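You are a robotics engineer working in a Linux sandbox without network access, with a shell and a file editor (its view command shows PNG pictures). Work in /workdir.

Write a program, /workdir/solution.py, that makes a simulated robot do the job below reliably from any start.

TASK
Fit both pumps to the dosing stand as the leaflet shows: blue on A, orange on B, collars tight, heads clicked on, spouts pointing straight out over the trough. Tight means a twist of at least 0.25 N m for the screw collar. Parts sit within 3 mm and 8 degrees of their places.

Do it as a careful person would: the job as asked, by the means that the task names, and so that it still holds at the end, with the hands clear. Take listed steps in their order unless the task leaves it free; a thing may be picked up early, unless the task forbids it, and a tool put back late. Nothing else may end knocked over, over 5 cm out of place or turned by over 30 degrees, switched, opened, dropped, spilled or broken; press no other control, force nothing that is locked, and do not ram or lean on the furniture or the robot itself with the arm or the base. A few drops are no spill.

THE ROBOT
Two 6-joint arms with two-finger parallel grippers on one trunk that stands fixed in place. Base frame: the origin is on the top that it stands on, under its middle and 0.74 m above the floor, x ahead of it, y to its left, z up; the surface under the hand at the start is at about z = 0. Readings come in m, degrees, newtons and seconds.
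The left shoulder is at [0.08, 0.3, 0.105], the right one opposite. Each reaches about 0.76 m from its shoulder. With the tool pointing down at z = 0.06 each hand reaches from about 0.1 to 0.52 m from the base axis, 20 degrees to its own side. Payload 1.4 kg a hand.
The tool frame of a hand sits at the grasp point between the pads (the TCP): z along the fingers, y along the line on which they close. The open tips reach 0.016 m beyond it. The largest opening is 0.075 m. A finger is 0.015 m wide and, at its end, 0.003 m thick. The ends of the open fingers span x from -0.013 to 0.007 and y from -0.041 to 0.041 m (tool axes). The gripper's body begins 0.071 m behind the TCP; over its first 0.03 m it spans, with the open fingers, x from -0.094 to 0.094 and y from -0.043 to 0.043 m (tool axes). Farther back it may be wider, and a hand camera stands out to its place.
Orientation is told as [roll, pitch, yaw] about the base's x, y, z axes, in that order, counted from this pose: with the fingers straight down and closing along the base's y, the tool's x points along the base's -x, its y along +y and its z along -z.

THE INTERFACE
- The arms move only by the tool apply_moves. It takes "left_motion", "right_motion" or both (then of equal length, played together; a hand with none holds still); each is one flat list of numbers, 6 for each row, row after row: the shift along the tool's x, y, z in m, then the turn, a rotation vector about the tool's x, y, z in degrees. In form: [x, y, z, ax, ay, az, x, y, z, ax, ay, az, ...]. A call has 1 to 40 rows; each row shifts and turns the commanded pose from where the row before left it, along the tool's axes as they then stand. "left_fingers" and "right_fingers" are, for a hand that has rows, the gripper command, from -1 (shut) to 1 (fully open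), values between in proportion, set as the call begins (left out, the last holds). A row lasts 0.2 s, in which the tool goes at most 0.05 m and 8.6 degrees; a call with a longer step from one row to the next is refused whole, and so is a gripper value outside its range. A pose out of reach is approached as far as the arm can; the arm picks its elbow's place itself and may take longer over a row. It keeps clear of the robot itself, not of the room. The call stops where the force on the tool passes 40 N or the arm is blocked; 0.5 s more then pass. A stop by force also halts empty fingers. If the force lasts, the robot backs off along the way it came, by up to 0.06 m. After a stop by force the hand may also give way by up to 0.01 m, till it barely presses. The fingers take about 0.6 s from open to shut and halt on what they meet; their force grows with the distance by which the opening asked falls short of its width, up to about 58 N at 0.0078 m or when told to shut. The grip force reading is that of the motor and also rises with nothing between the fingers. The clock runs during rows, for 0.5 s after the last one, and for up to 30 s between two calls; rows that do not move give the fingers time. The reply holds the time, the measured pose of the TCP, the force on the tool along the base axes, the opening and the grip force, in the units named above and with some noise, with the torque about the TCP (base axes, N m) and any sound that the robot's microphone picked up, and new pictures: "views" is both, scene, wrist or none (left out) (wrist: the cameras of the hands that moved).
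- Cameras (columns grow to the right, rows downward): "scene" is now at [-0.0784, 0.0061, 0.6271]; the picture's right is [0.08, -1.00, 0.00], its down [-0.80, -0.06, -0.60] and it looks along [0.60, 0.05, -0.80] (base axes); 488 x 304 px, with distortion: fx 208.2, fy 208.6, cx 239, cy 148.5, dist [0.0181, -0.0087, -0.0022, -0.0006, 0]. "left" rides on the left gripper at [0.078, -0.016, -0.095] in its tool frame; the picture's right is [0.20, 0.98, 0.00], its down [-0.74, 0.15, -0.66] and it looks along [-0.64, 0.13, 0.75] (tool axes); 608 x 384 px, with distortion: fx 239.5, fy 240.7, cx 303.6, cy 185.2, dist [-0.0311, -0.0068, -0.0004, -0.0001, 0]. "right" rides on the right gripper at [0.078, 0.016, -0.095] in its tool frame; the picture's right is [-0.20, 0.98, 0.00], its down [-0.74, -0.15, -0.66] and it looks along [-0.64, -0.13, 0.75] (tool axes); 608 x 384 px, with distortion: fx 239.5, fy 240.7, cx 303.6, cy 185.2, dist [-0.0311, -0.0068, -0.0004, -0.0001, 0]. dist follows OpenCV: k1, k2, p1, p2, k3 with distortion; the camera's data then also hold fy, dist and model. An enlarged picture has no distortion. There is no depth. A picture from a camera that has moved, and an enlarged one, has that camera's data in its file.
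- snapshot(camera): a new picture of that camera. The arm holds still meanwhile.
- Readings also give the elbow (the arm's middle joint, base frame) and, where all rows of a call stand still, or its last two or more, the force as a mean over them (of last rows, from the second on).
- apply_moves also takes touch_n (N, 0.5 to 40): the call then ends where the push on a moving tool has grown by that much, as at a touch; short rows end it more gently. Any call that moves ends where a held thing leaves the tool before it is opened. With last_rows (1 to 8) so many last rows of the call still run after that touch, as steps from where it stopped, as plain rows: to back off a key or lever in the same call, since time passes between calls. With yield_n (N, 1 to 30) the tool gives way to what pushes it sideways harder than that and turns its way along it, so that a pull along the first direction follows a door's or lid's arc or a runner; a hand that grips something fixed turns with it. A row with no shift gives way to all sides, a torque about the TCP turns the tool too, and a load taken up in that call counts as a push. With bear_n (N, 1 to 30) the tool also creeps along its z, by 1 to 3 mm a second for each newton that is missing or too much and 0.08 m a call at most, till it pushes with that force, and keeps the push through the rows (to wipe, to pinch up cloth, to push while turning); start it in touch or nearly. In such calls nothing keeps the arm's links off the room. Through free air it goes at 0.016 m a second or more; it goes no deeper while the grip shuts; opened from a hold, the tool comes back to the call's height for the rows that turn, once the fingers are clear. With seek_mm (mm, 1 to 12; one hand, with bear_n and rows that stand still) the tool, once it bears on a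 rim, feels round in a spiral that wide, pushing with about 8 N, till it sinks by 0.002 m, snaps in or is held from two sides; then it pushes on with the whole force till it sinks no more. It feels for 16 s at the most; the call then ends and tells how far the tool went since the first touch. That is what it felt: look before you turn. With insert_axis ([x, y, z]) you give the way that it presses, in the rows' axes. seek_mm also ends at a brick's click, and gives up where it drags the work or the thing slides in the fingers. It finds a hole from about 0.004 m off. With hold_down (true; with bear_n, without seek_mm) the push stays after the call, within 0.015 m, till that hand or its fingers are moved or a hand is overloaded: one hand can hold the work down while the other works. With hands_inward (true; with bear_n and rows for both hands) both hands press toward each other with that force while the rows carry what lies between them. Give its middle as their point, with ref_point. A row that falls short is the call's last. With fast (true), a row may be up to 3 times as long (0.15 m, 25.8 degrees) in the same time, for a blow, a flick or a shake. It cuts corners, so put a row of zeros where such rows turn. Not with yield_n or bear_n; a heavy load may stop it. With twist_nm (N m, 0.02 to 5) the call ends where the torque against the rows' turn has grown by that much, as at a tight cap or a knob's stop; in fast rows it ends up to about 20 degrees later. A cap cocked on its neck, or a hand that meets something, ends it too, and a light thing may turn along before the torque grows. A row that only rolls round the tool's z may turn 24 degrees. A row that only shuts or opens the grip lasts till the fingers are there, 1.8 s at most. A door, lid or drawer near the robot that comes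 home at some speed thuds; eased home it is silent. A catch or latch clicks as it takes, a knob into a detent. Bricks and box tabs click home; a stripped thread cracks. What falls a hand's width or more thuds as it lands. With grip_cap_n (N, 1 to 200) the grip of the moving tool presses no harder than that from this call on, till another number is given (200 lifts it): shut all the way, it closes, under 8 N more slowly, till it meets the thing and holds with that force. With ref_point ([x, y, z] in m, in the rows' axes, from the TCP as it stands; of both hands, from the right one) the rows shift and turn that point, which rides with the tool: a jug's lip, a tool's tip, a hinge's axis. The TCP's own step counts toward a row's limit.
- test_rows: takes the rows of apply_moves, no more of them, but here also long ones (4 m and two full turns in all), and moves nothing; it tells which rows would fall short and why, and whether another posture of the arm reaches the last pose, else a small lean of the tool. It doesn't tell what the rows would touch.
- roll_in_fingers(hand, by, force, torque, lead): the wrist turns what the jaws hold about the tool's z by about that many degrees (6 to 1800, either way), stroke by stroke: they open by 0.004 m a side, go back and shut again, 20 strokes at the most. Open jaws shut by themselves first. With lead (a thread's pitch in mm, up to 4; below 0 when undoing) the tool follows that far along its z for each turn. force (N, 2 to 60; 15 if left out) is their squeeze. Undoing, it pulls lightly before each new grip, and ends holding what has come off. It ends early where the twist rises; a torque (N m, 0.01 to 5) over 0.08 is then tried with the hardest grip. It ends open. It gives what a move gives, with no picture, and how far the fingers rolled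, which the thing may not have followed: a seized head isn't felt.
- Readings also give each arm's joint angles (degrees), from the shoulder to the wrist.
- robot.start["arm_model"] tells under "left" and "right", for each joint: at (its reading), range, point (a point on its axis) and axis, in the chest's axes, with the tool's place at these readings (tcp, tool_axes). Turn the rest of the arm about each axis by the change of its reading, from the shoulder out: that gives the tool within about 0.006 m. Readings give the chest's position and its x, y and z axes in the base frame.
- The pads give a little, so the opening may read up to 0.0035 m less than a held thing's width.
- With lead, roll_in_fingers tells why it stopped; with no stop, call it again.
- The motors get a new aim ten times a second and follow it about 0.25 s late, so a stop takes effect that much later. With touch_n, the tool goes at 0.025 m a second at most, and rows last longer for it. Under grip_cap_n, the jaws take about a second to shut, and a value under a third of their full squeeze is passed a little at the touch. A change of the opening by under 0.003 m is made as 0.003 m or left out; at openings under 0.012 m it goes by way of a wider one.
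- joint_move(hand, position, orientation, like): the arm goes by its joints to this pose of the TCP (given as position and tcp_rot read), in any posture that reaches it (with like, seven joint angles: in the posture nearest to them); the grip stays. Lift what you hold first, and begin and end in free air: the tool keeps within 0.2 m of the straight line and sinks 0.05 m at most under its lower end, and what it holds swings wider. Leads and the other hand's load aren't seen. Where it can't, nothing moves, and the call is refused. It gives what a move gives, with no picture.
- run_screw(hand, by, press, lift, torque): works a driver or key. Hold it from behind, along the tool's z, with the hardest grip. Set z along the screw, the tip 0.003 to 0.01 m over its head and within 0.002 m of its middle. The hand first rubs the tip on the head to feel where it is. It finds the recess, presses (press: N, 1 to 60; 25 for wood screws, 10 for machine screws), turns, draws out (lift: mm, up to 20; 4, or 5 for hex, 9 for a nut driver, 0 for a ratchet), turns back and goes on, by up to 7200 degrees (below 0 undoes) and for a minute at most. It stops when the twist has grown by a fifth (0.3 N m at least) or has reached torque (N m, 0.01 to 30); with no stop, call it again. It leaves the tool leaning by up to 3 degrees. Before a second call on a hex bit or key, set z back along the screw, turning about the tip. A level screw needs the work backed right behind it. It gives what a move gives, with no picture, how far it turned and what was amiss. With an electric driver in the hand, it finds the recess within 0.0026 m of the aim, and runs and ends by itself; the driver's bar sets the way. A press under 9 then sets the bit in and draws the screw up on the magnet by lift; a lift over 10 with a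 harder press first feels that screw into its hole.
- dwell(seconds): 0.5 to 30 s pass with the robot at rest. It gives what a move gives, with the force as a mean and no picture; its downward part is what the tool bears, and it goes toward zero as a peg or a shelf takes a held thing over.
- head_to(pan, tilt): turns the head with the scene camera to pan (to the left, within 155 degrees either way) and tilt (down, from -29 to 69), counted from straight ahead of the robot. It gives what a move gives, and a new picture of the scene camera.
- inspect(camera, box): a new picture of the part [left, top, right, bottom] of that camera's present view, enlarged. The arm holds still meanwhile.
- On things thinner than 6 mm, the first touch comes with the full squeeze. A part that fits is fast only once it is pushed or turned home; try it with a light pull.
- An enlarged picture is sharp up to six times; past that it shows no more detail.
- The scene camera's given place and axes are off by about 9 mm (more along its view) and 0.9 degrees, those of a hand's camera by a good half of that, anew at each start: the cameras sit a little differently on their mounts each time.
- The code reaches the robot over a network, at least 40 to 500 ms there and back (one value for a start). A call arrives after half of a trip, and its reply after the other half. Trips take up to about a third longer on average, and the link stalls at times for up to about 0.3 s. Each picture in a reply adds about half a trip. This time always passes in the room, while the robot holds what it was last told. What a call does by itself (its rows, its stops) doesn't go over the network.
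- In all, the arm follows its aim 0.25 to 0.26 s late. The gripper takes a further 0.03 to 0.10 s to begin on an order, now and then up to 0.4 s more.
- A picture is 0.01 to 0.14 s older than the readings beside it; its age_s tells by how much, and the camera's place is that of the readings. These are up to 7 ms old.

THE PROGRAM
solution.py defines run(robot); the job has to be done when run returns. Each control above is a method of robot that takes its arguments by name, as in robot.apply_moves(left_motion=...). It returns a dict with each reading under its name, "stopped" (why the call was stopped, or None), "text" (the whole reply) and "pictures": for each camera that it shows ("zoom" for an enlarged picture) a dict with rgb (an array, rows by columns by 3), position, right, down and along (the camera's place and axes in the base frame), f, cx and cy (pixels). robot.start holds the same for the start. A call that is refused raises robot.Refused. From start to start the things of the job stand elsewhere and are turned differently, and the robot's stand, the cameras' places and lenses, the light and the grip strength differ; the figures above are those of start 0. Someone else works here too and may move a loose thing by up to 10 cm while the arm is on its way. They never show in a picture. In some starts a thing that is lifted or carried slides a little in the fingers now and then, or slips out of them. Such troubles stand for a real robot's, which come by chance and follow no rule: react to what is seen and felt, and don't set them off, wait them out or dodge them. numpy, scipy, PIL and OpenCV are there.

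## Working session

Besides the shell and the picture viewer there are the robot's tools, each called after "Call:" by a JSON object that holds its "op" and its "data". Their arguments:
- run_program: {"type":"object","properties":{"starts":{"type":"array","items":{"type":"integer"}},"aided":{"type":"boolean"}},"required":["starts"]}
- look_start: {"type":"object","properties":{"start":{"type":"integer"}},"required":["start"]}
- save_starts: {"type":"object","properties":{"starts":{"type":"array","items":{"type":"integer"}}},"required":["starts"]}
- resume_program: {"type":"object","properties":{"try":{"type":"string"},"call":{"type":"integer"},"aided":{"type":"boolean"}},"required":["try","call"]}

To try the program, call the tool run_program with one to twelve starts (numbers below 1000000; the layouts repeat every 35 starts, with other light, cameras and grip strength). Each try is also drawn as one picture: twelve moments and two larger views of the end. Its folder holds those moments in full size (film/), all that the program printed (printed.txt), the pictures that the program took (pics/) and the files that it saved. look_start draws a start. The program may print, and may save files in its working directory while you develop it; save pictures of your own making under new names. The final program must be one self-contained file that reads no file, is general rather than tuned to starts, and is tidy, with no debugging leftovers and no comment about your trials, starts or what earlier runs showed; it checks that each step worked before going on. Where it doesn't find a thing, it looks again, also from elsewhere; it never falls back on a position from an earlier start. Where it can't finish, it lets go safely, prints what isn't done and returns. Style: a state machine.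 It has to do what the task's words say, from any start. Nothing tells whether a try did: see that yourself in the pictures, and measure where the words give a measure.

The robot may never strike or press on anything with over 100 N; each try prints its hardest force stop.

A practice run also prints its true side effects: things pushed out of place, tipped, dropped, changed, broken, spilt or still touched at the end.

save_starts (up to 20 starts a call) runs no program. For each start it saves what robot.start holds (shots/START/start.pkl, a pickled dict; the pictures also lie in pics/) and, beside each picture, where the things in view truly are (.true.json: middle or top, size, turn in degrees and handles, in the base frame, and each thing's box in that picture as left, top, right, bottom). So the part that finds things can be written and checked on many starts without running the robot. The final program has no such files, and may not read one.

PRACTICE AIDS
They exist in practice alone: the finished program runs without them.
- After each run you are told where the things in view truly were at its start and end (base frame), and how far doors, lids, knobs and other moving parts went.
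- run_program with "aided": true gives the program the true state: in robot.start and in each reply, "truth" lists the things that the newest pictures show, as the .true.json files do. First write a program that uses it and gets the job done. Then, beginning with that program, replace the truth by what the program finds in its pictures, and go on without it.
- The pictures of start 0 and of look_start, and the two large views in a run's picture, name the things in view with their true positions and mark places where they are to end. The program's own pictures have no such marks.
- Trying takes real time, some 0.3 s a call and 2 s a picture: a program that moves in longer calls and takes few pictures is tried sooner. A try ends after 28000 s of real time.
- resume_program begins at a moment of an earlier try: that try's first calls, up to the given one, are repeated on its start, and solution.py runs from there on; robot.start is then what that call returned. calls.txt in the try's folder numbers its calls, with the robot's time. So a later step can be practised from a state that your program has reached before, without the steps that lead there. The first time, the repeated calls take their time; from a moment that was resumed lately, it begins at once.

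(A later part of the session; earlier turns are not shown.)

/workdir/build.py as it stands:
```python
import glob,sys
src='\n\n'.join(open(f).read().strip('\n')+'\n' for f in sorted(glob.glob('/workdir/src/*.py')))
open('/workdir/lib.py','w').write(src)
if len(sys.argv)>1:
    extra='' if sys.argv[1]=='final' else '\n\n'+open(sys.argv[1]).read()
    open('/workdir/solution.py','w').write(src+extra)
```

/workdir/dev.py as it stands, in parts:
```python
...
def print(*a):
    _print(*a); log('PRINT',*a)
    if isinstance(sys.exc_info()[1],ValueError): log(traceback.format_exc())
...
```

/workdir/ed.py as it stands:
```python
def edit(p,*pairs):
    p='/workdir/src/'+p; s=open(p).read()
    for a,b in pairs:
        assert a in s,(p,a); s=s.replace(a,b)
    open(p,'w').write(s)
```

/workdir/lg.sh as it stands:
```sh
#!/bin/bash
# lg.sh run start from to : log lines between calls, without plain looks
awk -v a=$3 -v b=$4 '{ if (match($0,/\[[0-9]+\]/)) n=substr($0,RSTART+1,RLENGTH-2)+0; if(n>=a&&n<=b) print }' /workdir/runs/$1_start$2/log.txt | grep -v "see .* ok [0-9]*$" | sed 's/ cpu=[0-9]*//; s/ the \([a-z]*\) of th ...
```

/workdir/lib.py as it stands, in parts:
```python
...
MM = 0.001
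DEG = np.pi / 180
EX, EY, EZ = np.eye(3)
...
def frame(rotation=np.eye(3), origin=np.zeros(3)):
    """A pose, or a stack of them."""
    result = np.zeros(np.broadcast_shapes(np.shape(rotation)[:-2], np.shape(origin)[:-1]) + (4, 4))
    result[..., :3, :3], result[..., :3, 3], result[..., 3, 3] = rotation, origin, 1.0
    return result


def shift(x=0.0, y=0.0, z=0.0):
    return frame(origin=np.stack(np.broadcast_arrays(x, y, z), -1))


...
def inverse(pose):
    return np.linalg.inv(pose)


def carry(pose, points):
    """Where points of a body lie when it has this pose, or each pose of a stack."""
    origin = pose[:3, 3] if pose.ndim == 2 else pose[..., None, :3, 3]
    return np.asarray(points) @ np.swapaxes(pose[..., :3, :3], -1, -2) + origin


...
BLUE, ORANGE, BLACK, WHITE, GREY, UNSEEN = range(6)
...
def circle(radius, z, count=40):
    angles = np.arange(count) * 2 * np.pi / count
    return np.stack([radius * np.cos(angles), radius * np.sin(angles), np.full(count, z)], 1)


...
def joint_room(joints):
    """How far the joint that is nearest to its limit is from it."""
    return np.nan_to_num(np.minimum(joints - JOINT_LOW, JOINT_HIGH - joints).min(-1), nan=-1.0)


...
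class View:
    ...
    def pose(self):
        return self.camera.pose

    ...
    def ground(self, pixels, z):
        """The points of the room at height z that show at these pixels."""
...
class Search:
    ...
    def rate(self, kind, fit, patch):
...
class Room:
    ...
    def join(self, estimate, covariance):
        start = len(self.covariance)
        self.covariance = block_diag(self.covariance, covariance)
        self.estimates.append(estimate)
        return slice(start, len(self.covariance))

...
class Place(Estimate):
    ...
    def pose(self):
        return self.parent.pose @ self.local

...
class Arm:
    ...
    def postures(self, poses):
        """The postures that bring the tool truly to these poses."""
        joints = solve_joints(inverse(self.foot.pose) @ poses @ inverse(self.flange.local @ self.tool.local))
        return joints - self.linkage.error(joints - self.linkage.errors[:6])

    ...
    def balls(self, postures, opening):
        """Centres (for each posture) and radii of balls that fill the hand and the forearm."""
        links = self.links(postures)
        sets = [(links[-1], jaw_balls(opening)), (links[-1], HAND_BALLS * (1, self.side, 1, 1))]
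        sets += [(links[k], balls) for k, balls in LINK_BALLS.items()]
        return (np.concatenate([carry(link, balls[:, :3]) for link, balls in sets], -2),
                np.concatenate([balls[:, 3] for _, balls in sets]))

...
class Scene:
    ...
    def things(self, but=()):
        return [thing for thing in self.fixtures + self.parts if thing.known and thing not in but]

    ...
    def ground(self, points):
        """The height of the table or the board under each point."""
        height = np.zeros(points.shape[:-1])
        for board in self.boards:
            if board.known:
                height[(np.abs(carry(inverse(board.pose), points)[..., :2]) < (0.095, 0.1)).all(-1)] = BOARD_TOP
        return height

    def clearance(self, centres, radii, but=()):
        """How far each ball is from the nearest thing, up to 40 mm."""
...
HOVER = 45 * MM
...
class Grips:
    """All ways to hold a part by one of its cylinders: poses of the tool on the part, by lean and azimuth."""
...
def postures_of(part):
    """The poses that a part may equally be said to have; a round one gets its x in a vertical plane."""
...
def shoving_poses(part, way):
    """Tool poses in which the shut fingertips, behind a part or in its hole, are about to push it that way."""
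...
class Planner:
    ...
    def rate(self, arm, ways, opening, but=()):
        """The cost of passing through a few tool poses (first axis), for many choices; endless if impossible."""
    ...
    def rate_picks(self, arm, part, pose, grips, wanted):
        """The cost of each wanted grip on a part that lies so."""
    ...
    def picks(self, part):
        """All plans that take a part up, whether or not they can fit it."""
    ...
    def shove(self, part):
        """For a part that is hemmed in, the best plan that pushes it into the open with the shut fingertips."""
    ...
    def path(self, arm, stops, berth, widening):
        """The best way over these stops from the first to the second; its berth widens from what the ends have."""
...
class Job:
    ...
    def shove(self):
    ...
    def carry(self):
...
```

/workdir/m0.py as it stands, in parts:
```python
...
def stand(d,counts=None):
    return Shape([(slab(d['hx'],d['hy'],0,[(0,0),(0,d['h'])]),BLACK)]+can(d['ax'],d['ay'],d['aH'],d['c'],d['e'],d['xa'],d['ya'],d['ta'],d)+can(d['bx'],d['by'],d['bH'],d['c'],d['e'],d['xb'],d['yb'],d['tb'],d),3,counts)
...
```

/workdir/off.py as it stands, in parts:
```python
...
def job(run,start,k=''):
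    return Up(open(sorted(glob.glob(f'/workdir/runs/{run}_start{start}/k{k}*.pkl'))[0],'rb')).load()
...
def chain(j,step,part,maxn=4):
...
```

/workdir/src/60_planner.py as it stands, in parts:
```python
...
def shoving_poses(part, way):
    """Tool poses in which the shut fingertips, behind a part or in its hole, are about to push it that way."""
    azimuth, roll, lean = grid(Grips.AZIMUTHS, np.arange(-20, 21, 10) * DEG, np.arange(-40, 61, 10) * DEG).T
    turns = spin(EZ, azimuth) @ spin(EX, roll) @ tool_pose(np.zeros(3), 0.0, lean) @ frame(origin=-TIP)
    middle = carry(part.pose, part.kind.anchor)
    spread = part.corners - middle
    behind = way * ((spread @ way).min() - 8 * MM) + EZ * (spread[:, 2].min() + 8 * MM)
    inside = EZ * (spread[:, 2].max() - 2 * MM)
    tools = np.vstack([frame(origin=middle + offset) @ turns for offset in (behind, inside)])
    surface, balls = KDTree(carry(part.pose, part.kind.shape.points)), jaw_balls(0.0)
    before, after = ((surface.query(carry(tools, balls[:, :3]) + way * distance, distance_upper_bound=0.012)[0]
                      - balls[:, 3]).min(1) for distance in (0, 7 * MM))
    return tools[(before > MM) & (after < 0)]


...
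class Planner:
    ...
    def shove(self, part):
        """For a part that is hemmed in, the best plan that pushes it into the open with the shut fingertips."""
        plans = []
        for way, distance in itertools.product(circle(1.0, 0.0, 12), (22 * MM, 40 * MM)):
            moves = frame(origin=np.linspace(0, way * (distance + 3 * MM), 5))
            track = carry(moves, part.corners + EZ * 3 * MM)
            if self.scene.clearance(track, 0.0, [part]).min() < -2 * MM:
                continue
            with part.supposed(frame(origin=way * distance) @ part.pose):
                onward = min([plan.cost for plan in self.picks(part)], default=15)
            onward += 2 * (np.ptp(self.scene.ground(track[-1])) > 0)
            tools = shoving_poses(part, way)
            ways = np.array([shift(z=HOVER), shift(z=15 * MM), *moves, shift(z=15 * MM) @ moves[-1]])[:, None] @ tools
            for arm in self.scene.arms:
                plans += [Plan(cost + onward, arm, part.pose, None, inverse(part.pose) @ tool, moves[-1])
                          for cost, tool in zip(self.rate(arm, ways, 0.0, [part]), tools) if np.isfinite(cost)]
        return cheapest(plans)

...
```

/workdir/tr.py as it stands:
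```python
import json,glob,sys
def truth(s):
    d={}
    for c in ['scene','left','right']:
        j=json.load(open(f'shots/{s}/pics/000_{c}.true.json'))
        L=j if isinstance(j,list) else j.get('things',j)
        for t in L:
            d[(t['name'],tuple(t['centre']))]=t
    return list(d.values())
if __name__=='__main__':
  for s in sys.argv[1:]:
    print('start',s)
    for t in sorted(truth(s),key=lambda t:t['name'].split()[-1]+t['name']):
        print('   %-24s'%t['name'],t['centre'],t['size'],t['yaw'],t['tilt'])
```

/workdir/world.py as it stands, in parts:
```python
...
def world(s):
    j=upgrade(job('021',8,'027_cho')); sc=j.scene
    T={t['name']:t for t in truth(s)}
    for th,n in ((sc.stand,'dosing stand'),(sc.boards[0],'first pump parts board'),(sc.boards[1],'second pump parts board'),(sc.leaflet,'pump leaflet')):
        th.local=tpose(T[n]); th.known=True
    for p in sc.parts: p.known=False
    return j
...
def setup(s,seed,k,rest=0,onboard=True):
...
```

View /workdir/v/a.png

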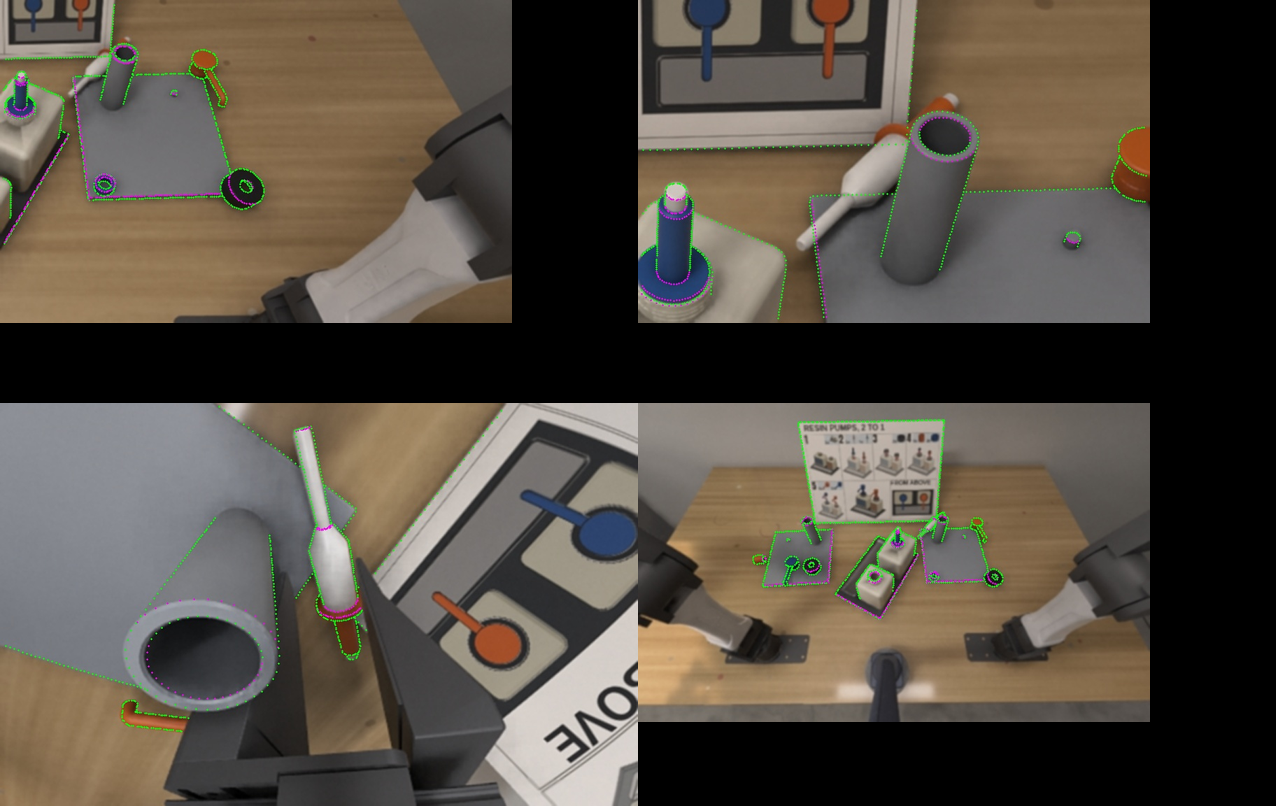

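```bash
cd /workdir && cat > x19.py <<'E'
from off import *
j=job('024',19,'076'); sc=j.scene; b=sc.barrels[ORANGE]; pl=j.planner
print('leaflet',(sc.leaflet.pose[:3,3]*1000).round())
for t in sc.things([b]):
    t.known=False; n=pl.picks(b); t.known=True
    if n: print('without',t.name,len(n),min(p.cost for p in n))
for z,w in ((54,9),(41,14.8),(28,14.8),(17,14.8),(10,14.8),(-10,23),(-17,23),(-24,23),(-33,23),(-58,7.5),(-66,7.5),(-78,7.5),(-88,7.5)):
    g=Grips(shift(z=z*MM),w,80); o=[]
    for arm in sc.arms:
        c=pl.rate_picks(arm,b,postures_of(b)[0],g,np.ones(g.costs.shape,bool)); o.append((int(np.isfinite(c).sum()),round(c.min(),1)))
    print(z,o)
for way in circle(1.0,0.0,12):
  for distance in (22*MM,40*MM):
    moves = frame(origin=np.linspace(0, way * (distance + 3 * MM), 5))
    track = carry(moves, b.corners + EZ * 3 * MM)
    c=sc.clearance(track,0.0,[b]).min()
    tools=shoving_poses(b,way)
    ways = np.array([shift(z=HOVER), shift(z=15 * MM), *moves, shift(z=15 * MM) @ moves[-1]])[:, None] @ tools
    print(way.round(1),distance,round(c*1000,1),len(tools),[np.isfinite(pl.rate(a,ways,0.0,[b])).sum() if len(tools) else 0 for a in sc.arms])
E
python3 x19.py; cat world.py x9.py
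```

```text
leaflet [573.  42.   0.]
without stand 8 4.523341030098042
without right board 33 0.9724101362526179
without leaflet 27 1.2668884141308583
54 [(0, np.float64(inf)), (0, np.float64(inf))]
41 [(0, np.float64(inf)), (0, np.float64(inf))]
28 [(0, np.float64(inf)), (0, np.float64(inf))]
17 [(0, np.float64(inf)), (0, np.float64(inf))]
10 [(0, np.float64(inf)), (0, np.float64(inf))]
-10 [(0, np.float64(inf)), (0, np.float64(inf))]
-17 [(0, np.float64(inf)), (0, np.float64(inf))]
-24 [(0, np.float64(inf)), (0, np.float64(inf))]
-33 [(0, np.float64(inf)), (0, np.float64(inf))]
-58 [(0, np.float64(inf)), (0, np.float64(inf))]
-66 [(0, np.float64(inf)), (0, np.float64(inf))]
-78 [(0, np.float64(inf)), (0, np.float64(inf))]
-88 [(0, np.float64(inf)), (0, np.float64(inf))]
[1. 0. 0.] 0.022 -12.6 13 [np.int64(0), np.int64(0)]
[1. 0. 0.] 0.04 -18.5 13 [np.int64(0), np.int64(0)]
[0.9 0.5 0. ] 0.022 -12.7 43 [np.int64(0), np.int64(0)]
[0.9 0.5 0. ] 0.04 -19.5 43 [np.int64(0), np.int64(0)]
[0.5 0.9 0. ] 0.022 -14.0 534 [np.int64(0), np.int64(0)]
[0.5 0.9 0. ] 0.04 -19.2 534 [np.int64(0), np.int64(0)]
[0. 1. 0.] 0.022 -11.2 223 [np.int64(0), np.int64(2)]
[0. 1. 0.] 0.04 -18.4 223 [np.int64(0), np.int64(0)]
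[-0.5  0.9  0. ] 0.022 -4.3 466 [np.int64(0), np.int64(9)]
[-0.5  0.9  0. ] 0.04 -4.2 466 [np.int64(0), np.int64(1)]
[-0.9  0.5  0. ] 0.022 -2.8 1537 [np.int64(3), np.int64(51)]
[-0.9  0.5  0. ] 0.04 -5.0 1537 [np.int64(2), np.int64(17)]
[-1.  0.  0.] 0.022 -4.4 258 [np.int64(1), np.int64(0)]
[-1.  0.  0.] 0.04 -8.8 258 [np.int64(0), np.int64(0)]
[-0.9 -0.5  0. ] 0.022 -3.5 333 [np.int64(0), np.int64(0)]
[-0.9 -0.5  0. ] 0.04 -14.4 333 [np.int64(0), np.int64(0)]
[-0.5 -0.9  0. ] 0.022 0.9 169 [np.int64(0), np.int64(0)]
[-0.5 -0.9  0. ] 0.04 -14.6 169 [np.int64(0), np.int64(0)]
[-0. -1.  0.] 0.022 2.3 17 [np.int64(0), np.int64(0)]
[-0. -1.  0.] 0.04 -6.4 17 [np.int64(0), np.int64(0)]
[ 0.5 -0.9  0. ] 0.022 1.2 28 [np.int64(0), np.int64(0)]
[ 0.5 -0.9  0. ] 0.04 0.1 28 [np.int64(0), np.int64(0)]
[ 0.9 -0.5  0. ] 0.022 -6.7 104 [np.int64(0), np.int64(0)]
[ 0.9 -0.5  0. ] 0.04 -6.9 104 [np.int64(0), np.int64(0)]
from off import *
from tr import truth
def world(s):
    j=upgrade(job('021',8,'027_cho')); sc=j.scene
    T={t['name']:t for t in truth(s)}
    for th,n in ((sc.stand,'dosing stand'),(sc.boards[0],'first pump parts board'),(sc.boards[1],'second pump parts board'),(sc.leaflet,'pump leaflet')):
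        th.local=tpose(T[n]); th.known=True
    for p in sc.parts: p.known=False
    return j
def place(sc,part,rng,rest=0,gap=0.001,onboard=True):
    while 1:
        b=sc.boards[rng.integers(2)]; m=0.1 if onboard else 0.17
        xy=carry(b.pose,np.array([rng.uniform(-m,m),rng.uniform(-m,m),0]))
        P=frame(turn(EZ*rng.uniform(0,7))@part.kind.rests[rest][0],xy)
        pts=carry(P,part.kind.cloud); g=sc.ground(pts); P[2,3]=g.max()-pts[:,2].min(); part.local=P
        pts=carry(P,part.kind.cloud)
        if sc.clearance(pts*(1,1,0)+(0,0,g.max()+0.008),0.0,[part]).min()>min(gap,0.007) and xy[0]>0.17: part.known=True; return
def setup(s,seed,k,rest=0,onboard=True):
    j=world(s); sc=j.scene; rng=np.random.default_rng(seed)
    for step in j.steps[:k]:
        p=[c for c in step.choices if c.parent is sc.room][0]; p.put(step.base,step.local,spread_of(1,1)); p.known=True
    step=j.steps[k]; part=[c for c in step.choices if c.parent is sc.room][0]
    place(sc,part,rng,rest,onboard=onboard)
    for p in sc.parts:
        if not p.known: place(sc,p,rng,gap=.005)
    return j,step,part
from world import *
from multiprocessing import Pool
def f(a):
    s,seed,k=a; j,step,part=setup(s,seed,k); P=j.planner.picks(part)
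    return a,len(P),min([p.cost for p in P],default=np.inf)
if __name__=='__main__':
    for k in (0,2,4,5,6):
        R=Pool(2).map(f,[(s%20,s,k) for s in range(200)])
        print(k,'none',[a[1] for a,n,c in R if n==0],'cost>4',sum(4<c<np.inf for a,n,c in R),flush=True)
```

```bash
cd /workdir && cat > x20.py <<'E'
from world import *
from multiprocessing import Pool
def f(a):
    s,seed,k=a; j,step,part=setup(s,seed,k,onboard=False); pl=j.planner; o=''
    start=(carry(part.pose,part.kind.anchor)*1000).round()[:2].astype(int).tolist()
    for _ in range(4):
        if pl.picks(part): return seed,o+'P',start
        p=pl.shove(part)
        if not p: return seed,o+'N',start
        o+='s'; P=p.shove@part.pose; pts=carry(P,part.kind.cloud); P[2,3]+=j.scene.ground(pts).max()-pts[:,2].min(); part.local=P
    return seed,o+'N',start
if __name__=='__main__':
    for k in eval(sys.argv[1]):
        R=Pool(2).map(f,[(s%20,s,k) for s in range(300)],5)
        print(k,'shoved',sum(r[1][0]=='s' and r[1][-1]=='P' for r in R),'fail',[r for r in R if r[1][-1]=='N'],flush=True)
E
time python3 x20.py 1,3,4,5,7
```

```text
1 shoved 0 fail []
3 shoved 3 fail [(178, 'N', [171, -211])]
4 shoved 2 fail [(17, 'N', [360, -100]), (68, 'N', [399, 107]), (188, 'N', [455, 150]), (294, 'N', [387, 213])]
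5 shoved 0 fail [(17, 'N', [360, -100]), (66, 'N', [404, -247]), (68, 'N', [399, 107]), (188, 'N', [455, 150]), (294, 'N', [387, 213])]
7 shoved 1 fail []
real	5m45.682s
user	10m29.220s
sys	0m24.933s
```

```bash
cd /workdir && cat > x19.py <<'E'
from world import *
from multiprocessing import Pool
def f(a):
    seed,k=a; j,step,b=setup(seed%20,seed,k,onboard=False); sc=j.scene; pl=j.planner; o=f'{seed},{k}: '
    for t in sc.things([b]):
        g=min(bl.distance(t.pose,b.corners+EZ*.009).min() for bl in t.kind.blocks[(t in sc.boards):])
        if g<.04: o+=f'{t.name} {g*1000:.0f}; '
    o+='\n   '
    for way in circle(1.0,0.0,12):
        moves = frame(origin=np.linspace(0, way * (.022 + 3 * MM), 5))
        c=sc.clearance(carry(moves, b.corners + EZ * 3 * MM),0.0,[b]).min()
        tools=shoving_poses(b,way)
        ways = np.array([shift(z=HOVER), shift(z=15 * MM), *moves, shift(z=15 * MM) @ moves[-1]])[:, None] @ tools
        o+=f'{c*1000:.0f}/{sum(np.isfinite(pl.rate(a,ways,0.0,[b])).sum() if len(tools) else 0 for a in sc.arms)} '
    return o
if __name__=='__main__': print('\n'.join(Pool(2).map(f,[(178,3),(17,4),(68,4),(188,4),(294,4),(66,5)])))
E
python3 x19.py; python3 - <<'E'
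import sys; sys.path.insert(0,'/workdir')
from world import *
# how near do real layouts put parts to fixtures
R=[]
for s in range(20):
    j=world(s); sc=j.scene
    for t in truth(s):
        if any(w in t['name'] for w in ('ring','collar')):
            p=np.array(t['centre'])*(1,1,0)+(0,0,.02); r=.013 if 'ring' in t['name'] else .024
            R.append((round((min(bl.distance(th.pose,p[None]).min() for th in sc.fixtures for bl in th.kind.blocks[(th in sc.boards):2 if th in sc.boards else 9])-r)*1000),s,t['name'][:6]))
print(sorted(R)[:12])
E
```

```text
178,3: stand 3; 
   -11/18 -12/3 -7/0 -3/0 -3/3 -3/0 -3/0 -3/0 -3/0 -3/48 -3/56 -4/45 
17,4: stand 3; 
   -3/0 -7/0 -15/0 -15/0 -13/0 -4/0 -3/0 -4/0 -5/0 -5/0 -5/0 -4/0 
68,4: stand 3; orange ring 5; 
   -1/0 -2/0 -5/0 -5/0 -7/0 -7/0 -2/0 -3/0 -11/0 -14/0 -11/0 -3/0 
188,4: leaflet 4; 
   -17/0 -15/0 -9/0 1/0 -5/0 -5/0 -5/0 -5/0 -5/0 0/0 -9/0 -16/0 
294,4: left board 3; blue head 6; 
   -4/46 -9/37 -9/0 0/0 3/0 3/0 3/0 0/0 -11/0 -16/45 -14/50 -3/48 
66,5: leaflet 6; blue head 6; 
   -14/0 -14/0 -8/0 3/0 -5/8 -5/4 -11/0 -10/0 -5/0 -4/1 -1/0 -6/0 
[(0, 8, 'blue s'), (7, 7, 'blue s'), (8, 2, 'orange'), (12, 18, 'screw '), (20, 3, 'blue s'), (21, 5, 'orange'), (22, 6, 'blue s'), (23, 3, 'screw '), (30, 0, 'screw '), (30, 18, 'screw '), (32, 2, 'screw '), (32, 5, 'screw ')]
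```

```bash
cd /workdir && python3 - <<'E'
from ed import edit
edit('60_planner.py',('np.arange(-20, 21, 10) * DEG, np.arange(-40, 61, 10) * DEG','np.arange(-40, 41, 10) * DEG, np.arange(-50, 71, 10) * DEG'))
E
python3 build.py dev.py; time python3 x19.py
```

```text
178,3: stand 3; 
   -11/25 -12/3 -7/0 -3/0 -3/3 -3/0 -3/0 -3/0 -3/0 -3/94 -3/100 -4/75 
17,4: stand 3; 
   -3/0 -7/0 -15/0 -15/0 -13/0 -4/0 -3/0 -4/0 -5/0 -5/0 -5/0 -4/0 
68,4: stand 3; orange ring 5; 
   -1/0 -2/0 -5/0 -5/0 -7/0 -7/0 -2/0 -3/0 -11/0 -14/0 -11/0 -3/0 
188,4: leaflet 4; 
   -17/0 -15/0 -9/0 1/0 -5/0 -5/0 -5/0 -5/0 -5/0 0/0 -9/0 -16/0 
294,4: left board 3; blue head 6; 
   -4/123 -9/115 -9/0 0/0 3/0 3/0 3/0 0/0 -11/0 -16/125 -14/142 -3/129 
66,5: leaflet 6; blue head 6; 
   -14/0 -14/0 -8/0 3/0 -5/8 -5/4 -11/0 -10/0 -5/0 -4/1 -1/0 -6/0 
real	0m49.049s
user	1m30.435s
sys	0m3.134s
```

```bash
cd /workdir && cat > x21.py <<'E'
from world import *
from multiprocessing import Pool
def f(a):
    seed,k=a; j,step,b=setup(seed%20,seed,k,onboard=False); sc=j.scene; pl=j.planner; o=f'{seed},{k}: ring {(b.pose[:3,3]*1000).round()} in stand {(carry(inverse(sc.stand.pose),b.pose[:3,3])*1000).round()} tubes {[(carry(x.pose,x.kind.blocks[1].pose[:3,3])*1000).round()[:2] for x in sc.boards]}\n'
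    for way in circle(1.0,0.0,6):
        moves = frame(origin=np.linspace(0, way * (.022 + 3 * MM), 5))
        tools=shoving_poses(b,way)
        ways = np.array([shift(z=HOVER), shift(z=15 * MM), *moves, shift(z=15 * MM) @ moves[-1]])[:, None] @ tools
        for arm in sc.arms:
            q=arm.postures(ways); able=joint_room(q).min(0)>2.5*DEG
            if able.any():
                c,r=arm.balls(q[:,able],0.0); g=sc.clearance(c,r,[b]); sh=g/np.minimum(1.1 * MM + 1.1 * r, 14 * MM)
                i=sh.min((0,2)).argmax(); w,bi=np.unravel_index(sh[:,i].argmin(),sh[:,i].shape)
                o+=f'  {way.round(1)[:2]} {arm.name[0]} n{able.sum()} share {sh[w,i,bi]:.2f} gap {g[w,i,bi]*1000:.1f} step {w} r {r[bi]*1000:.0f} at {(c[w,i,bi]*1000).round()}\n'
    return o
if __name__=='__main__': print('\n'.join(Pool(2).map(f,[(17,4),(68,4),(188,4)])))
E
python3 x21.py
```

```text
17,4: ring [ 360. -100.    0.] in stand [121.  23.   0.] tubes [array([390., 230.]), array([ 390., -170.])]
  [1. 0.] l n902 share 0.03 gap 0.1 step 6 r 2 at [ 362. -100.    7.]
  [1. 0.] r n1289 share 0.12 gap 0.3 step 6 r 2 at [ 362. -100.    7.]
  [0.5 0.9] l n497 share -0.53 gap -1.5 step 2 r 2 at [ 349. -124.    8.]
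  [0.5 0.9] r n1347 share -0.55 gap -1.5 step 2 r 2 at [ 350. -124.    8.]
  [-0.5  0.9] l n286 share -0.58 gap -1.6 step 2 r 2 at [ 365. -120.    6.]
  [-0.5  0.9] r n958 share -0.66 gap -1.8 step 2 r 2 at [ 371. -124.    8.]
  [-1.  0.] l n430 share -0.17 gap -0.5 step 2 r 2 at [ 379. -100.    7.]
  [-1.  0.] r n699 share -0.32 gap -4.4 step 2 r 21 at [ 367. -147.   87.]
  [-0.5 -0.9] l n808 share -1.23 gap -9.5 step 0 r 6 at [342. -75.  85.]
  [-0.5 -0.9] r n700 share -1.21 gap -9.4 step 2 r 6 at [342. -75.  40.]
  [ 0.5 -0.9] l n1163 share -0.65 gap -1.8 step 2 r 2 at [344. -84.   6.]
  [ 0.5 -0.9] r n916 share -0.81 gap -11.3 step 2 r 21 at [369. -69. 130.]

68,4: ring [399. 107.   0.] in stand [-132.   49.    0.] tubes [array([390., 180.]), array([ 390., -220.])]
  [1. 0.] l n1359 share -0.77 gap -10.8 step 2 r 21 at [398. 155. 107.]
  [1. 0.] r n904 share -0.72 gap -8.8 step 6 r 10 at [293. 139.   9.]
  [0.5 0.9] l n877 share -0.70 gap -5.4 step 1 r 6 at [411.  84.  75.]
  [0.5 0.9] r n1022 share -1.14 gap -6.8 step 6 r 4 at [374. 120.  30.]
  [-0.5  0.9] l n677 share -0.81 gap -11.4 step 7 r 21 at [399.  36. 149.]
  [-0.5  0.9] r n737 share -1.42 gap -17.4 step 2 r 10 at [389.  76.  78.]
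  [-1.  0.] l n671 share -0.38 gap -5.3 step 6 r 21 at [387. 148.  96.]
  [-1.  0.] r n359 share -1.25 gap -17.5 step 3 r 21 at [414.  79. 102.]
  [-0.5 -0.9] l n920 share -0.37 gap -5.2 step 4 r 12 at [377. 174. 117.]
  [-0.5 -0.9] r n221 share -1.44 gap -20.2 step 6 r 21 at [357.  80.  99.]
  [ 0.5 -0.9] l n1368 share -1.76 gap -4.9 step 1 r 2 at [387. 126.  23.]
  [ 0.5 -0.9] r n480 share -1.75 gap -6.2 step 2 r 2 at [385. 124.  18.]

188,4: ring [455. 150.   0.] in stand [-174.  106.    0.] tubes [array([390., 180.]), array([ 390., -220.])]
  [1. 0.] l n1323 share -0.67 gap -9.4 step 6 r 42 at [531. 183. 179.]
  [1. 0.] r n637 share -1.21 gap -16.9 step 2 r 21 at [423.  78.  92.]
  [0.5 0.9] l n897 share -0.29 gap -4.0 step 2 r 21 at [429.  86. 109.]
  [0.5 0.9] r n717 share -0.97 gap -13.6 step 1 r 21 at [427.  65.  92.]
  [-0.5  0.9] l n619 share -0.04 gap -0.6 step 6 r 21 at [427. 179. 114.]
  [-0.5  0.9] r n510 share -0.36 gap -5.0 step 1 r 21 at [339.  93.  84.]
  [-1.  0.] l n551 share -2.40 gap -6.7 step 2 r 2 at [477. 145.  10.]
  [-1.  0.] r n166 share -2.66 gap -7.4 step 2 r 2 at [475. 148.   4.]
  [-0.5 -0.9] l n803 share -0.19 gap -2.6 step 4 r 21 at [421. 164.  98.]
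  [-0.5 -0.9] r n57 share -0.69 gap -9.7 step 6 r 21 at [423.  90.  88.]
  [ 0.5 -0.9] l n1261 share -0.11 gap -1.6 step 6 r 21 at [493. 193.  86.]
  [ 0.5 -0.9] r n291 share -0.55 gap -1.5 step 2 r 2 at [440. 169.   6.]
```

```bash
cd /workdir && python3 - <<'E'
from ed import edit
edit('60_planner.py',('np.arange(-40, 41, 10) * DEG, np.arange(-50, 71, 10) * DEG','np.arange(-30, 31, 10) * DEG, np.arange(-40, 61, 10) * DEG'),
('''            if self.scene.clearance(track, 0.0, [part]).min() < -2 * MM:
                continue
''','''            grazing = max(-self.scene.clearance(track, 0.0, [part]).min() / MM, 0)
            if grazing > 5.5:
                continue
'''),
('''            onward += 2 * (np.ptp(self.scene.ground(track[-1])) > 0)
''','''            onward += grazing ** 2 / 2 + 2 * (np.ptp(self.scene.ground(track[-1])) > 0)
'''))
E
python3 build.py dev.py; cat > x19.py <<'E'
from off import *
j=job('024',19,'076'); sc=j.scene; b=sc.barrels[ORANGE]; pl=j.planner
t=time.time(); p=pl.shove(b); print(p.cost,p.arm.name,p.shove[:3,3]*1000,time.time()-t)
b.local=p.shove@b.pose; print(chain(j,j.steps[1],b))
E
python3 x19.py; echo '{"keep":["choose","press","recover"],"from":"024","call":76,"state":"choose","stop":"approach the collar"}' > cfg.json
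```

```text
8.800655623857594 right [-21.65  12.5    0.  ] 13.686389923095703
(['D r 2.4 l96'], True)
```

```bash
cd /workdir && ./lg.sh 024 8 380 440 | grep -A22 -i "shove" | head -30; cat src/45_arm.py
```

```text
# ---------------------------------------------------------------- cameras and arms

class Setback(Exception):
    """A step did not go as it should."""


class Camera(Place):
    FINEST = 0.2 * MM    # The least that a pixel is to span; the models are no truer than that.

    def __init__(self, robot, name, lens, parent, local, covariance, arm=None):
        super().__init__(parent, local, covariance)
        self.robot, self.name, self.lens, self.arm = robot, name, lens, arm
        self.told_mount = local
        lens.camera = self

    def take(self, points=None):
        """A new view: the whole one, or enlarged to what holds these points of the room."""
        if points is None:
            view = View(self.robot.snapshot(camera=self.name)['pictures'][self.name], self)
        else:
            view = View(self.robot.inspect(camera=self.name, box=self.box(points))['pictures']['zoom'], self)
        if self.arm:
            self.arm.take_in_pose(view.told @ inverse(self.told_mount), self.arm.joints, 0.2 * DEG)
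        return view

    def faces(self, point):
        return angle_between(carry(inverse(self.pose), point), EZ) < 45 * DEG

    def box(self, points):
        size = np.array([self.lens.width, self.lens.height])
        points = carry(inverse(self.pose), points)
        pixels = np.clip(self.lens.pixels(points), 0, size)
        least = max(1 / 6, self.lens.focal[0] * self.FINEST / max(points[:, 2].mean(), 0.06))
        half = size / 2 * np.clip((np.ptp(pixels, axis=0) / size).max() * 1.2 + 0.03, least, 0.95)
        middle = np.clip((pixels.min(0) + pixels.max(0)) / 2, half, size - half)
        return np.clip([middle - half, middle + half], 0, size).ravel().tolist()


class Arm:
    """Moves one arm. Its poses are true ones, as far as the cameras have shown them; postures are as read."""

    WANDER = spread_of(1.0, 0.25)
    JITTER = spread_of(0.12, 0.08)

    def __init__(self, robot, room, name):
        self.robot, self.name, self.side = robot, name, SIDES[name]
        self.mounting = shift(0.06, 0.3 * self.side)
        self.foot = Place(room, self.mounting, spread_of(2.5, 0.6))
        self.linkage = Linkage(self.foot)
        self.flange = Place(self.linkage, np.eye(4), spread_of(3, 1.7))
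        self.tool = Place(self.flange, np.eye(4), self.WANDER)
        self.fingers = [Thing(self.tool, finger_kind(side), 'finger') for side in (1, -1)]
        self.load = None
        self.take_in(robot.start)
        self.lag = Lag(self.reading)
        lens = View(robot.start['pictures'][name])
        self.camera = Camera(robot, name, lens, self.tool, inverse(self.reading) @ lens.told,
                             spread_of(np.array([3, 3, 6]), 0.45), self)

    @property
    def joints(self):
        return self.linkage.joints

    @property
    def aim(self):
        return self.lag.aim.pose

    def take_in(self, reply):
        tilt = Rotation.from_euler('xyz', reply[self.name + '_tcp_rot'], degrees=True).as_matrix()
        swing, shoulder, _, elbow, pitch, bend, roll = reply[self.name + '_joint angles']
        joints = np.array([-self.side * swing, shoulder, elbow, pitch, self.side * (bend - 90), self.side * roll])
        self.take_in_pose(frame(tilt, reply[self.name + '_position']) @ TOOL_DOWN, joints * DEG, 0.04 * DEG)
        self.opening = reply[self.name + '_width']
        self.force = np.array(reply[self.name + '_ft_force'])
        self.moment = np.array(reply[self.name + '_moment'])
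        for side, finger in zip((1, -1), self.fingers):
            finger.local = shift(y=side * self.opening / 2)

    def take_in_pose(self, reading, joints, doubt):
        """Takes in a reading of the tool's pose, together with joint angles that are that doubtful."""
        self.reading = reading
        links = self.mounting @ link_poses(joints)
        slopes = joint_slopes(links)
        joints = joints + slopes.T @ np.linalg.solve(slopes @ slopes.T + spread_of(0.08, 0.04) / doubt ** 2,
                                                     twist_of(inverse(links[-1]) @ reading))
        kept = np.exp(-length(joints - self.joints))
        self.tool.local = nudge(twist_of(self.tool.local) * kept)
        self.tool.loosen(self.WANDER * (1 - kept ** 2) + self.JITTER, kept)
        self.linkage.set(joints)

    def postures(self, poses):
        """The postures that bring the tool truly to these poses."""
        joints = solve_joints(inverse(self.foot.pose) @ poses @ inverse(self.flange.local @ self.tool.local))
        return joints - self.linkage.error(joints - self.linkage.errors[:6])

    def links(self, postures):
        links = self.foot.pose @ self.linkage.links(postures)
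        links[-1] = links[-1] @ self.flange.local @ self.tool.local
        return links

    def casings(self, camera):
        """What of this arm, fingers aside, may hide things from that camera."""
        links = self.links(self.joints)
        bodies = [(PALM, links[-1])] + [(shape, links[k]) for k, shape in LINK_CASINGS.items()]
        return bodies[:3] if camera is self.camera else bodies + [(HAND_CASING, links[-1])]

    def balls(self, postures, opening):
        """Centres (for each posture) and radii of balls that fill the hand and the forearm."""
        links = self.links(postures)
        sets = [(links[-1], jaw_balls(opening)), (links[-1], HAND_BALLS * (1, self.side, 1, 1))]
        sets += [(links[k], balls) for k, balls in LINK_BALLS.items()]
        return (np.concatenate([carry(link, balls[:, :3]) for link, balls in sets], -2),
                np.concatenate([balls[:, 3] for _, balls in sets]))

    def send(self, aims, opening=None, **options):
        """One call, with a row for each of these commanded poses. Falling short of one counts as a stop."""
        rows = []
        for before, after in zip([self.aim, *aims], aims):
            rows += (twist_of(inverse(before) @ after) / (1, 1, 1, DEG, DEG, DEG)).round(7).tolist()
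        options[self.name + '_motion'] = rows
        if opening is not None:
            options[self.name + '_fingers'] = float(np.clip(2 * opening / WIDEST - 1, -1, 1))
        try:
            reply = self.robot.apply_moves(**options)
        except self.robot.Refused as refusal:
            raise Setback(f'a move was refused: {refusal}') from refusal
        self.take_in(reply)
        self.lag.aim.reframe(inverse(self.aim) @ aims[-1])
        if 'out of reach' in reply['text']:
            reply['stopped'] = reply['stopped'] or f'the {self.name} arm falls short'
        if reply['stopped']:
            self.lag.aim.put(self.lag.room, self.reading, spread_of(2, 0.5))
        return reply

    def command(self, postures, **options):
        """Commands these postures, one a row if they are close enough. Gives why it stopped, if it did."""
        aims = [self.aim]
        for aim in self.mounting @ link_poses(np.asarray(postures))[-1]:
            aims += steps_between(aims[-1], aim, 48 * MM, 8.3 * DEG)
        for first in range(1, len(aims), 40):
            stop = self.send(aims[first:first + 40], **options)['stopped']
            if stop:
                return stop
        return None

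    def drive(self, postures, free=True, **options):
        """Goes through the postures, and tells whether to the end. Only a stop on twist is no setback.

        Each joint is led by as much as it lags; moves in free air teach how much that is.
        """
        postures = np.asarray(postures)
        if joint_room(postures).min() < min(joint_room(self.joints), 0) - DEG:
            raise Setback('a pose is out of reach')
        ways = [np.zeros(6)]
        for step in np.diff([self.joints, *postures], axis=0):
            ways.append(np.clip(ways[-1] + step / (0.08 * DEG), -1, 1))
        ways = np.rint(ways[1:])
        self.lag.leave(length(postures[-1] - self.joints))
        stop = self.command(postures + self.lag.at(postures, ways), **options)
        if stop and 'torque' not in stop:
            raise Setback(stop)
        if free:
            self.lag.learn(postures[-1], ways[-1], postures[-1] - self.joints)
        return not stop

    def push(self, pose, point, force):
        """Has a point of the tool, which rests on something in that pose, bear down on it without tilting."""
        posture = self.postures(pose)
        down = -force * pose[2, :3]
        torques = np.concatenate([down, np.cross(point, down)]) @ joint_slopes(link_poses(posture))
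        aim = self.mounting @ link_poses(posture + self.lag.at(posture, 0) + torques / JOINT_STIFFNESS)[-1]
        return self.send(steps_between(self.aim, aim, 6 * MM, 2 * DEG))

    def glide(self, pose, stride=12 * MM, free=True):
        """Takes the tool straight to that pose."""
        self.drive(self.postures(np.array(steps_between(self.tool.pose, pose, stride, 4 * DEG))), free)

    def settle(self, pose, tolerance=0.8 * MM, point=np.zeros(3)):
        """Glides there, and again, until that point of the tool is close enough; height counts less."""
        for attempt in range(8):
            miss = length((carry(pose, point) - carry(self.tool.pose, point)) * (1, 1, 0.6))
            tilt = length(turn_of(inverse(pose) @ self.tool.pose))
            if max(miss / tolerance, tilt / DEG) < 1 + 0.3 * max(attempt - 3, 0):
                return
            if attempt > 2 and miss > 5 * MM:
                raise Setback(f'something holds the {self.name} hand back')
            self.glide(pose)

    def relax(self):
        """Stops pressing on whatever the hand has met."""
        self.send(steps_between(self.aim, self.reading, 10 * MM, 4 * DEG))

    def set_jaws(self, opening, force=200):
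        self.send([self.aim] * 2, opening, grip_cap_n=force)
```

```bash
cd /workdir && grep -c SHOVE runs/024_start*/log.txt; grep -h -B3 -A22 SHOVE runs/024_start8/log.txt | grep -v "see .* ok [0-9]*$" | cut -c1-140 | head -30
```

```text
runs/024_start13/log.txt:0
runs/024_start16/log.txt:0
runs/024_start17/log.txt:0
runs/024_start19/log.txt:0
runs/024_start43/log.txt:2
runs/024_start48/log.txt:0
runs/024_start8/log.txt:1
   plan left cost 20.2 at [25.  0.  0.] lean -27
   [351] see left f240 ok 5 collar[-0.6 -2.2  0.7  0.5  0.9] blue ring[ 2.5  2.3  1.6 -0.4 -0.8]
[352] t=708 cpu=78 SHOVE the ring of the blue pump w 0.0 F [-0.4  0.   1.4]
   [356] felt miss [ 1.   0.4 -0.4]  w 0.0 F [-2.8  8.5 -2.3]
   [357] felt miss [ 1.5  0.4 -1.5]  w 0.0 F [-0.5  0.7 -2.4]
[357] t=716 cpu=78 REVIEW the ring of the blue pump w 0.0 F [-0.5  0.7 -2.4]
[365] t=728 cpu=80 CHOOSE the ring of the blue pump w 0.0 F [0.8 0.8 0.6]
[365] t=728 cpu=81 APPROACH the ring of the blue pump w 0.0 F [0.8 0.8 0.6]
   plan right cost 3.1 at [ 0.   0.  13.8] lean -0
[370] t=741 cpu=81 GRASP the ring of the blue pump w 36.4 F [6.4 1.6 0.5]
[374] t=745 cpu=81 LIFT the ring of the blue pump part-seat [ -30.3  220.9 -112.9    0.4    3.6  150.1] w 25.0 F [ 4.1  2.  -0.3]
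   [375] felt miss [-0.7  0.2  1.4]  part-seat [-29.5 220.7 -66.5   0.4   3.7 150.1] w 25.0 F [ 1.2  0.8 -2.5]
   [376] see right f705 ok 1 blue ring[ 0.7  0.8  0.8 -0.1 -0.4]
[376] t=746 cpu=81 CARRY the ring of the blue pump part-seat [-30.7 220.9 -65.9   0.8   3.9 150.1] w 25.0 F [ 1.2  0.8 -2.5]
```

Call:
{"op": "resume_program", "data": {"try": "024_start19", "call": 76, "aided": true}}

```text
start 19: the program ran to its end; ended at 232 s after 59 calls; force stops 0; side effects: none; picture: runs/025_start19/film.png
truly, at the start (base frame, m): dosing stand middle [0.275, 0.023, 0.057], turned 150.0 degrees; blue pump barrel middle [0.375, 0.255, 0.022], turned 128.0 degrees; blue stroke ring middle [0.257, -0.139, 0.014], turned 131.0 degrees; orange pump barrel middle [0.451, -0.153, 0.019], turned 49.0 degrees; orange stroke ring middle [0.322, 0.392, 0.013], turned -171.0 degrees; screw collar middle [0.292, 0.224, 0.018], turned -87.0 degrees; blue pump head middle [0.274, 0.286, 0.022], turned -98.0 degrees; screw collar middle [0.25, -0.313, 0.015], turned -99.0 degrees; orange pump head middle [0.423, -0.307, 0.022], turned -76.0 degrees; first pump parts board middle [0.34, 0.272, 0.055], turned -87.0 degrees; second pump parts board middle [0.345, -0.211, 0.055], turned -89.0 degrees; pump leaflet middle [0.574, 0.039, 0.133], turned -89.0 degrees
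truly, at the end (base frame, m): dosing stand middle [0.275, 0.023, 0.057], turned 150.0 degrees; blue pump barrel middle [0.308, -0.03, 0.095], turned 20.0 degrees; blue stroke ring middle [0.257, -0.139, 0.014], turned 131.0 degrees; orange pump barrel middle [0.205, 0.028, 0.095], turned 44.0 degrees; orange stroke ring middle [0.322, 0.392, 0.013], turned -171.0 degrees; screw collar middle [0.292, 0.224, 0.018], turned -87.0 degrees; blue pump head middle [0.274, 0.286, 0.022], turned -98.0 degrees; screw collar middle [0.25, -0.313, 0.015], turned -99.0 degrees; orange pump head middle [0.423, -0.307, 0.022], turned -76.0 degrees; second pump parts board middle [0.345, -0.211, 0.055], turned -89.0 degrees; first pump parts board middle [0.34, 0.272, 0.055], turned -87.0 degrees; pump leaflet middle [0.575, 0.039, 0.133], turned -89.0 degrees
```

```bash
cd /workdir && ./lg.sh 025 19 76 110 130| grep -v "CHOOSE\|CARRY" | head -40; grep -h -A4 SHOVE runs/024_start43/log.txt | cut -c1-120
```

```text
[76] t=0 APPROACH orange barrel w 25.0 F [-0.7 -0.8 -1.8]
 plan right cost 8.8 at [-21.7 12.5 0. ] lean 94
 [80] see right f240 ok 3 orange barrel[-11.2 9.5 2.1 0.4 -0.8]
[81] t=162 SHOVE orange barrel w 0.0 F [-0.8 -0.6 0. ]
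 [85] felt miss [2.2 -0.6 -1.2] w 0.0 F [5.3 -1. -1.5]
 [86] felt miss [-0.4 0.7 -3.1] w 0.0 F [-0.2 -1. -2.7]
[86] t=170 REVIEW orange barrel w 0.0 F [-0.2 -1. -2.7]
 [92] see scene f522 ok 10 MISS ['orange barrel']
 [92] see scene f522 ok 7 MISS ['orange barrel']
[94] t=176 APPROACH orange barrel w 0.0 F [0.9 0.9 -2.2]
 plan right cost 4.5 at [0. 0. 17.] lean 64
[99] t=190 GRASP orange barrel w 25.0 F [4.9 0.4 1.4]
 [107] settle x5 tol 1.0 [-1. 0.7 0.9] F [-0.4 -0.3 -1.2]
[108] t=199 LIFT orange barrel ps [-13.2 -310.9 -98.2 74.4 -38.1 59.2] w 14.1 F [4. 0.2 -0.2]
 [109] felt miss [-0.9 0.7 -0.4] ps [-13. -309.7 -53.6 74.5 -37.8 59.3] w 14.1 F [0. 0. -2.2]
 [110] see right f261 ok 1 orange barrel[0.4 0.1 0.1 -1.1 1.1]
[339] t=696 cpu=74 SHOVE the ring of the blue pump w 0.0 F [ 0.1 -0.7  0.9]
   [346] settle x4 tol 1.5 [-0.8  1.2 -1.3] F [-1.7  5.9  0.5]
   [347] felt miss [-0.6  1.  -1.7]  w 0.0 F [-5.6 11.  -0.1]
   [348] felt miss [-0.3  1.4 -4. ]  w 0.0 F [-5.5 14.5 -2.4]
[348] t=708 cpu=74 REVIEW the ring of the blue pump w 0.0 F [-5.5 14.5 -2.4]
--
[360] t=743 cpu=88 SHOVE the ring of the blue pump w 0.0 F [2.5 0.  1.7]
   [364] felt miss [-1.4  1.1  3.3]  w 0.0 F [-1.   1.3 -0.2]
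   [365] felt miss [0.3 0.7 1.4]  w 0.0 F [-1.4  0.2 -0.4]
[365] t=752 cpu=88 REVIEW the ring of the blue pump w 0.0 F [-1.4  0.2 -0.4]
   [366] see scene f234 ok 4
```

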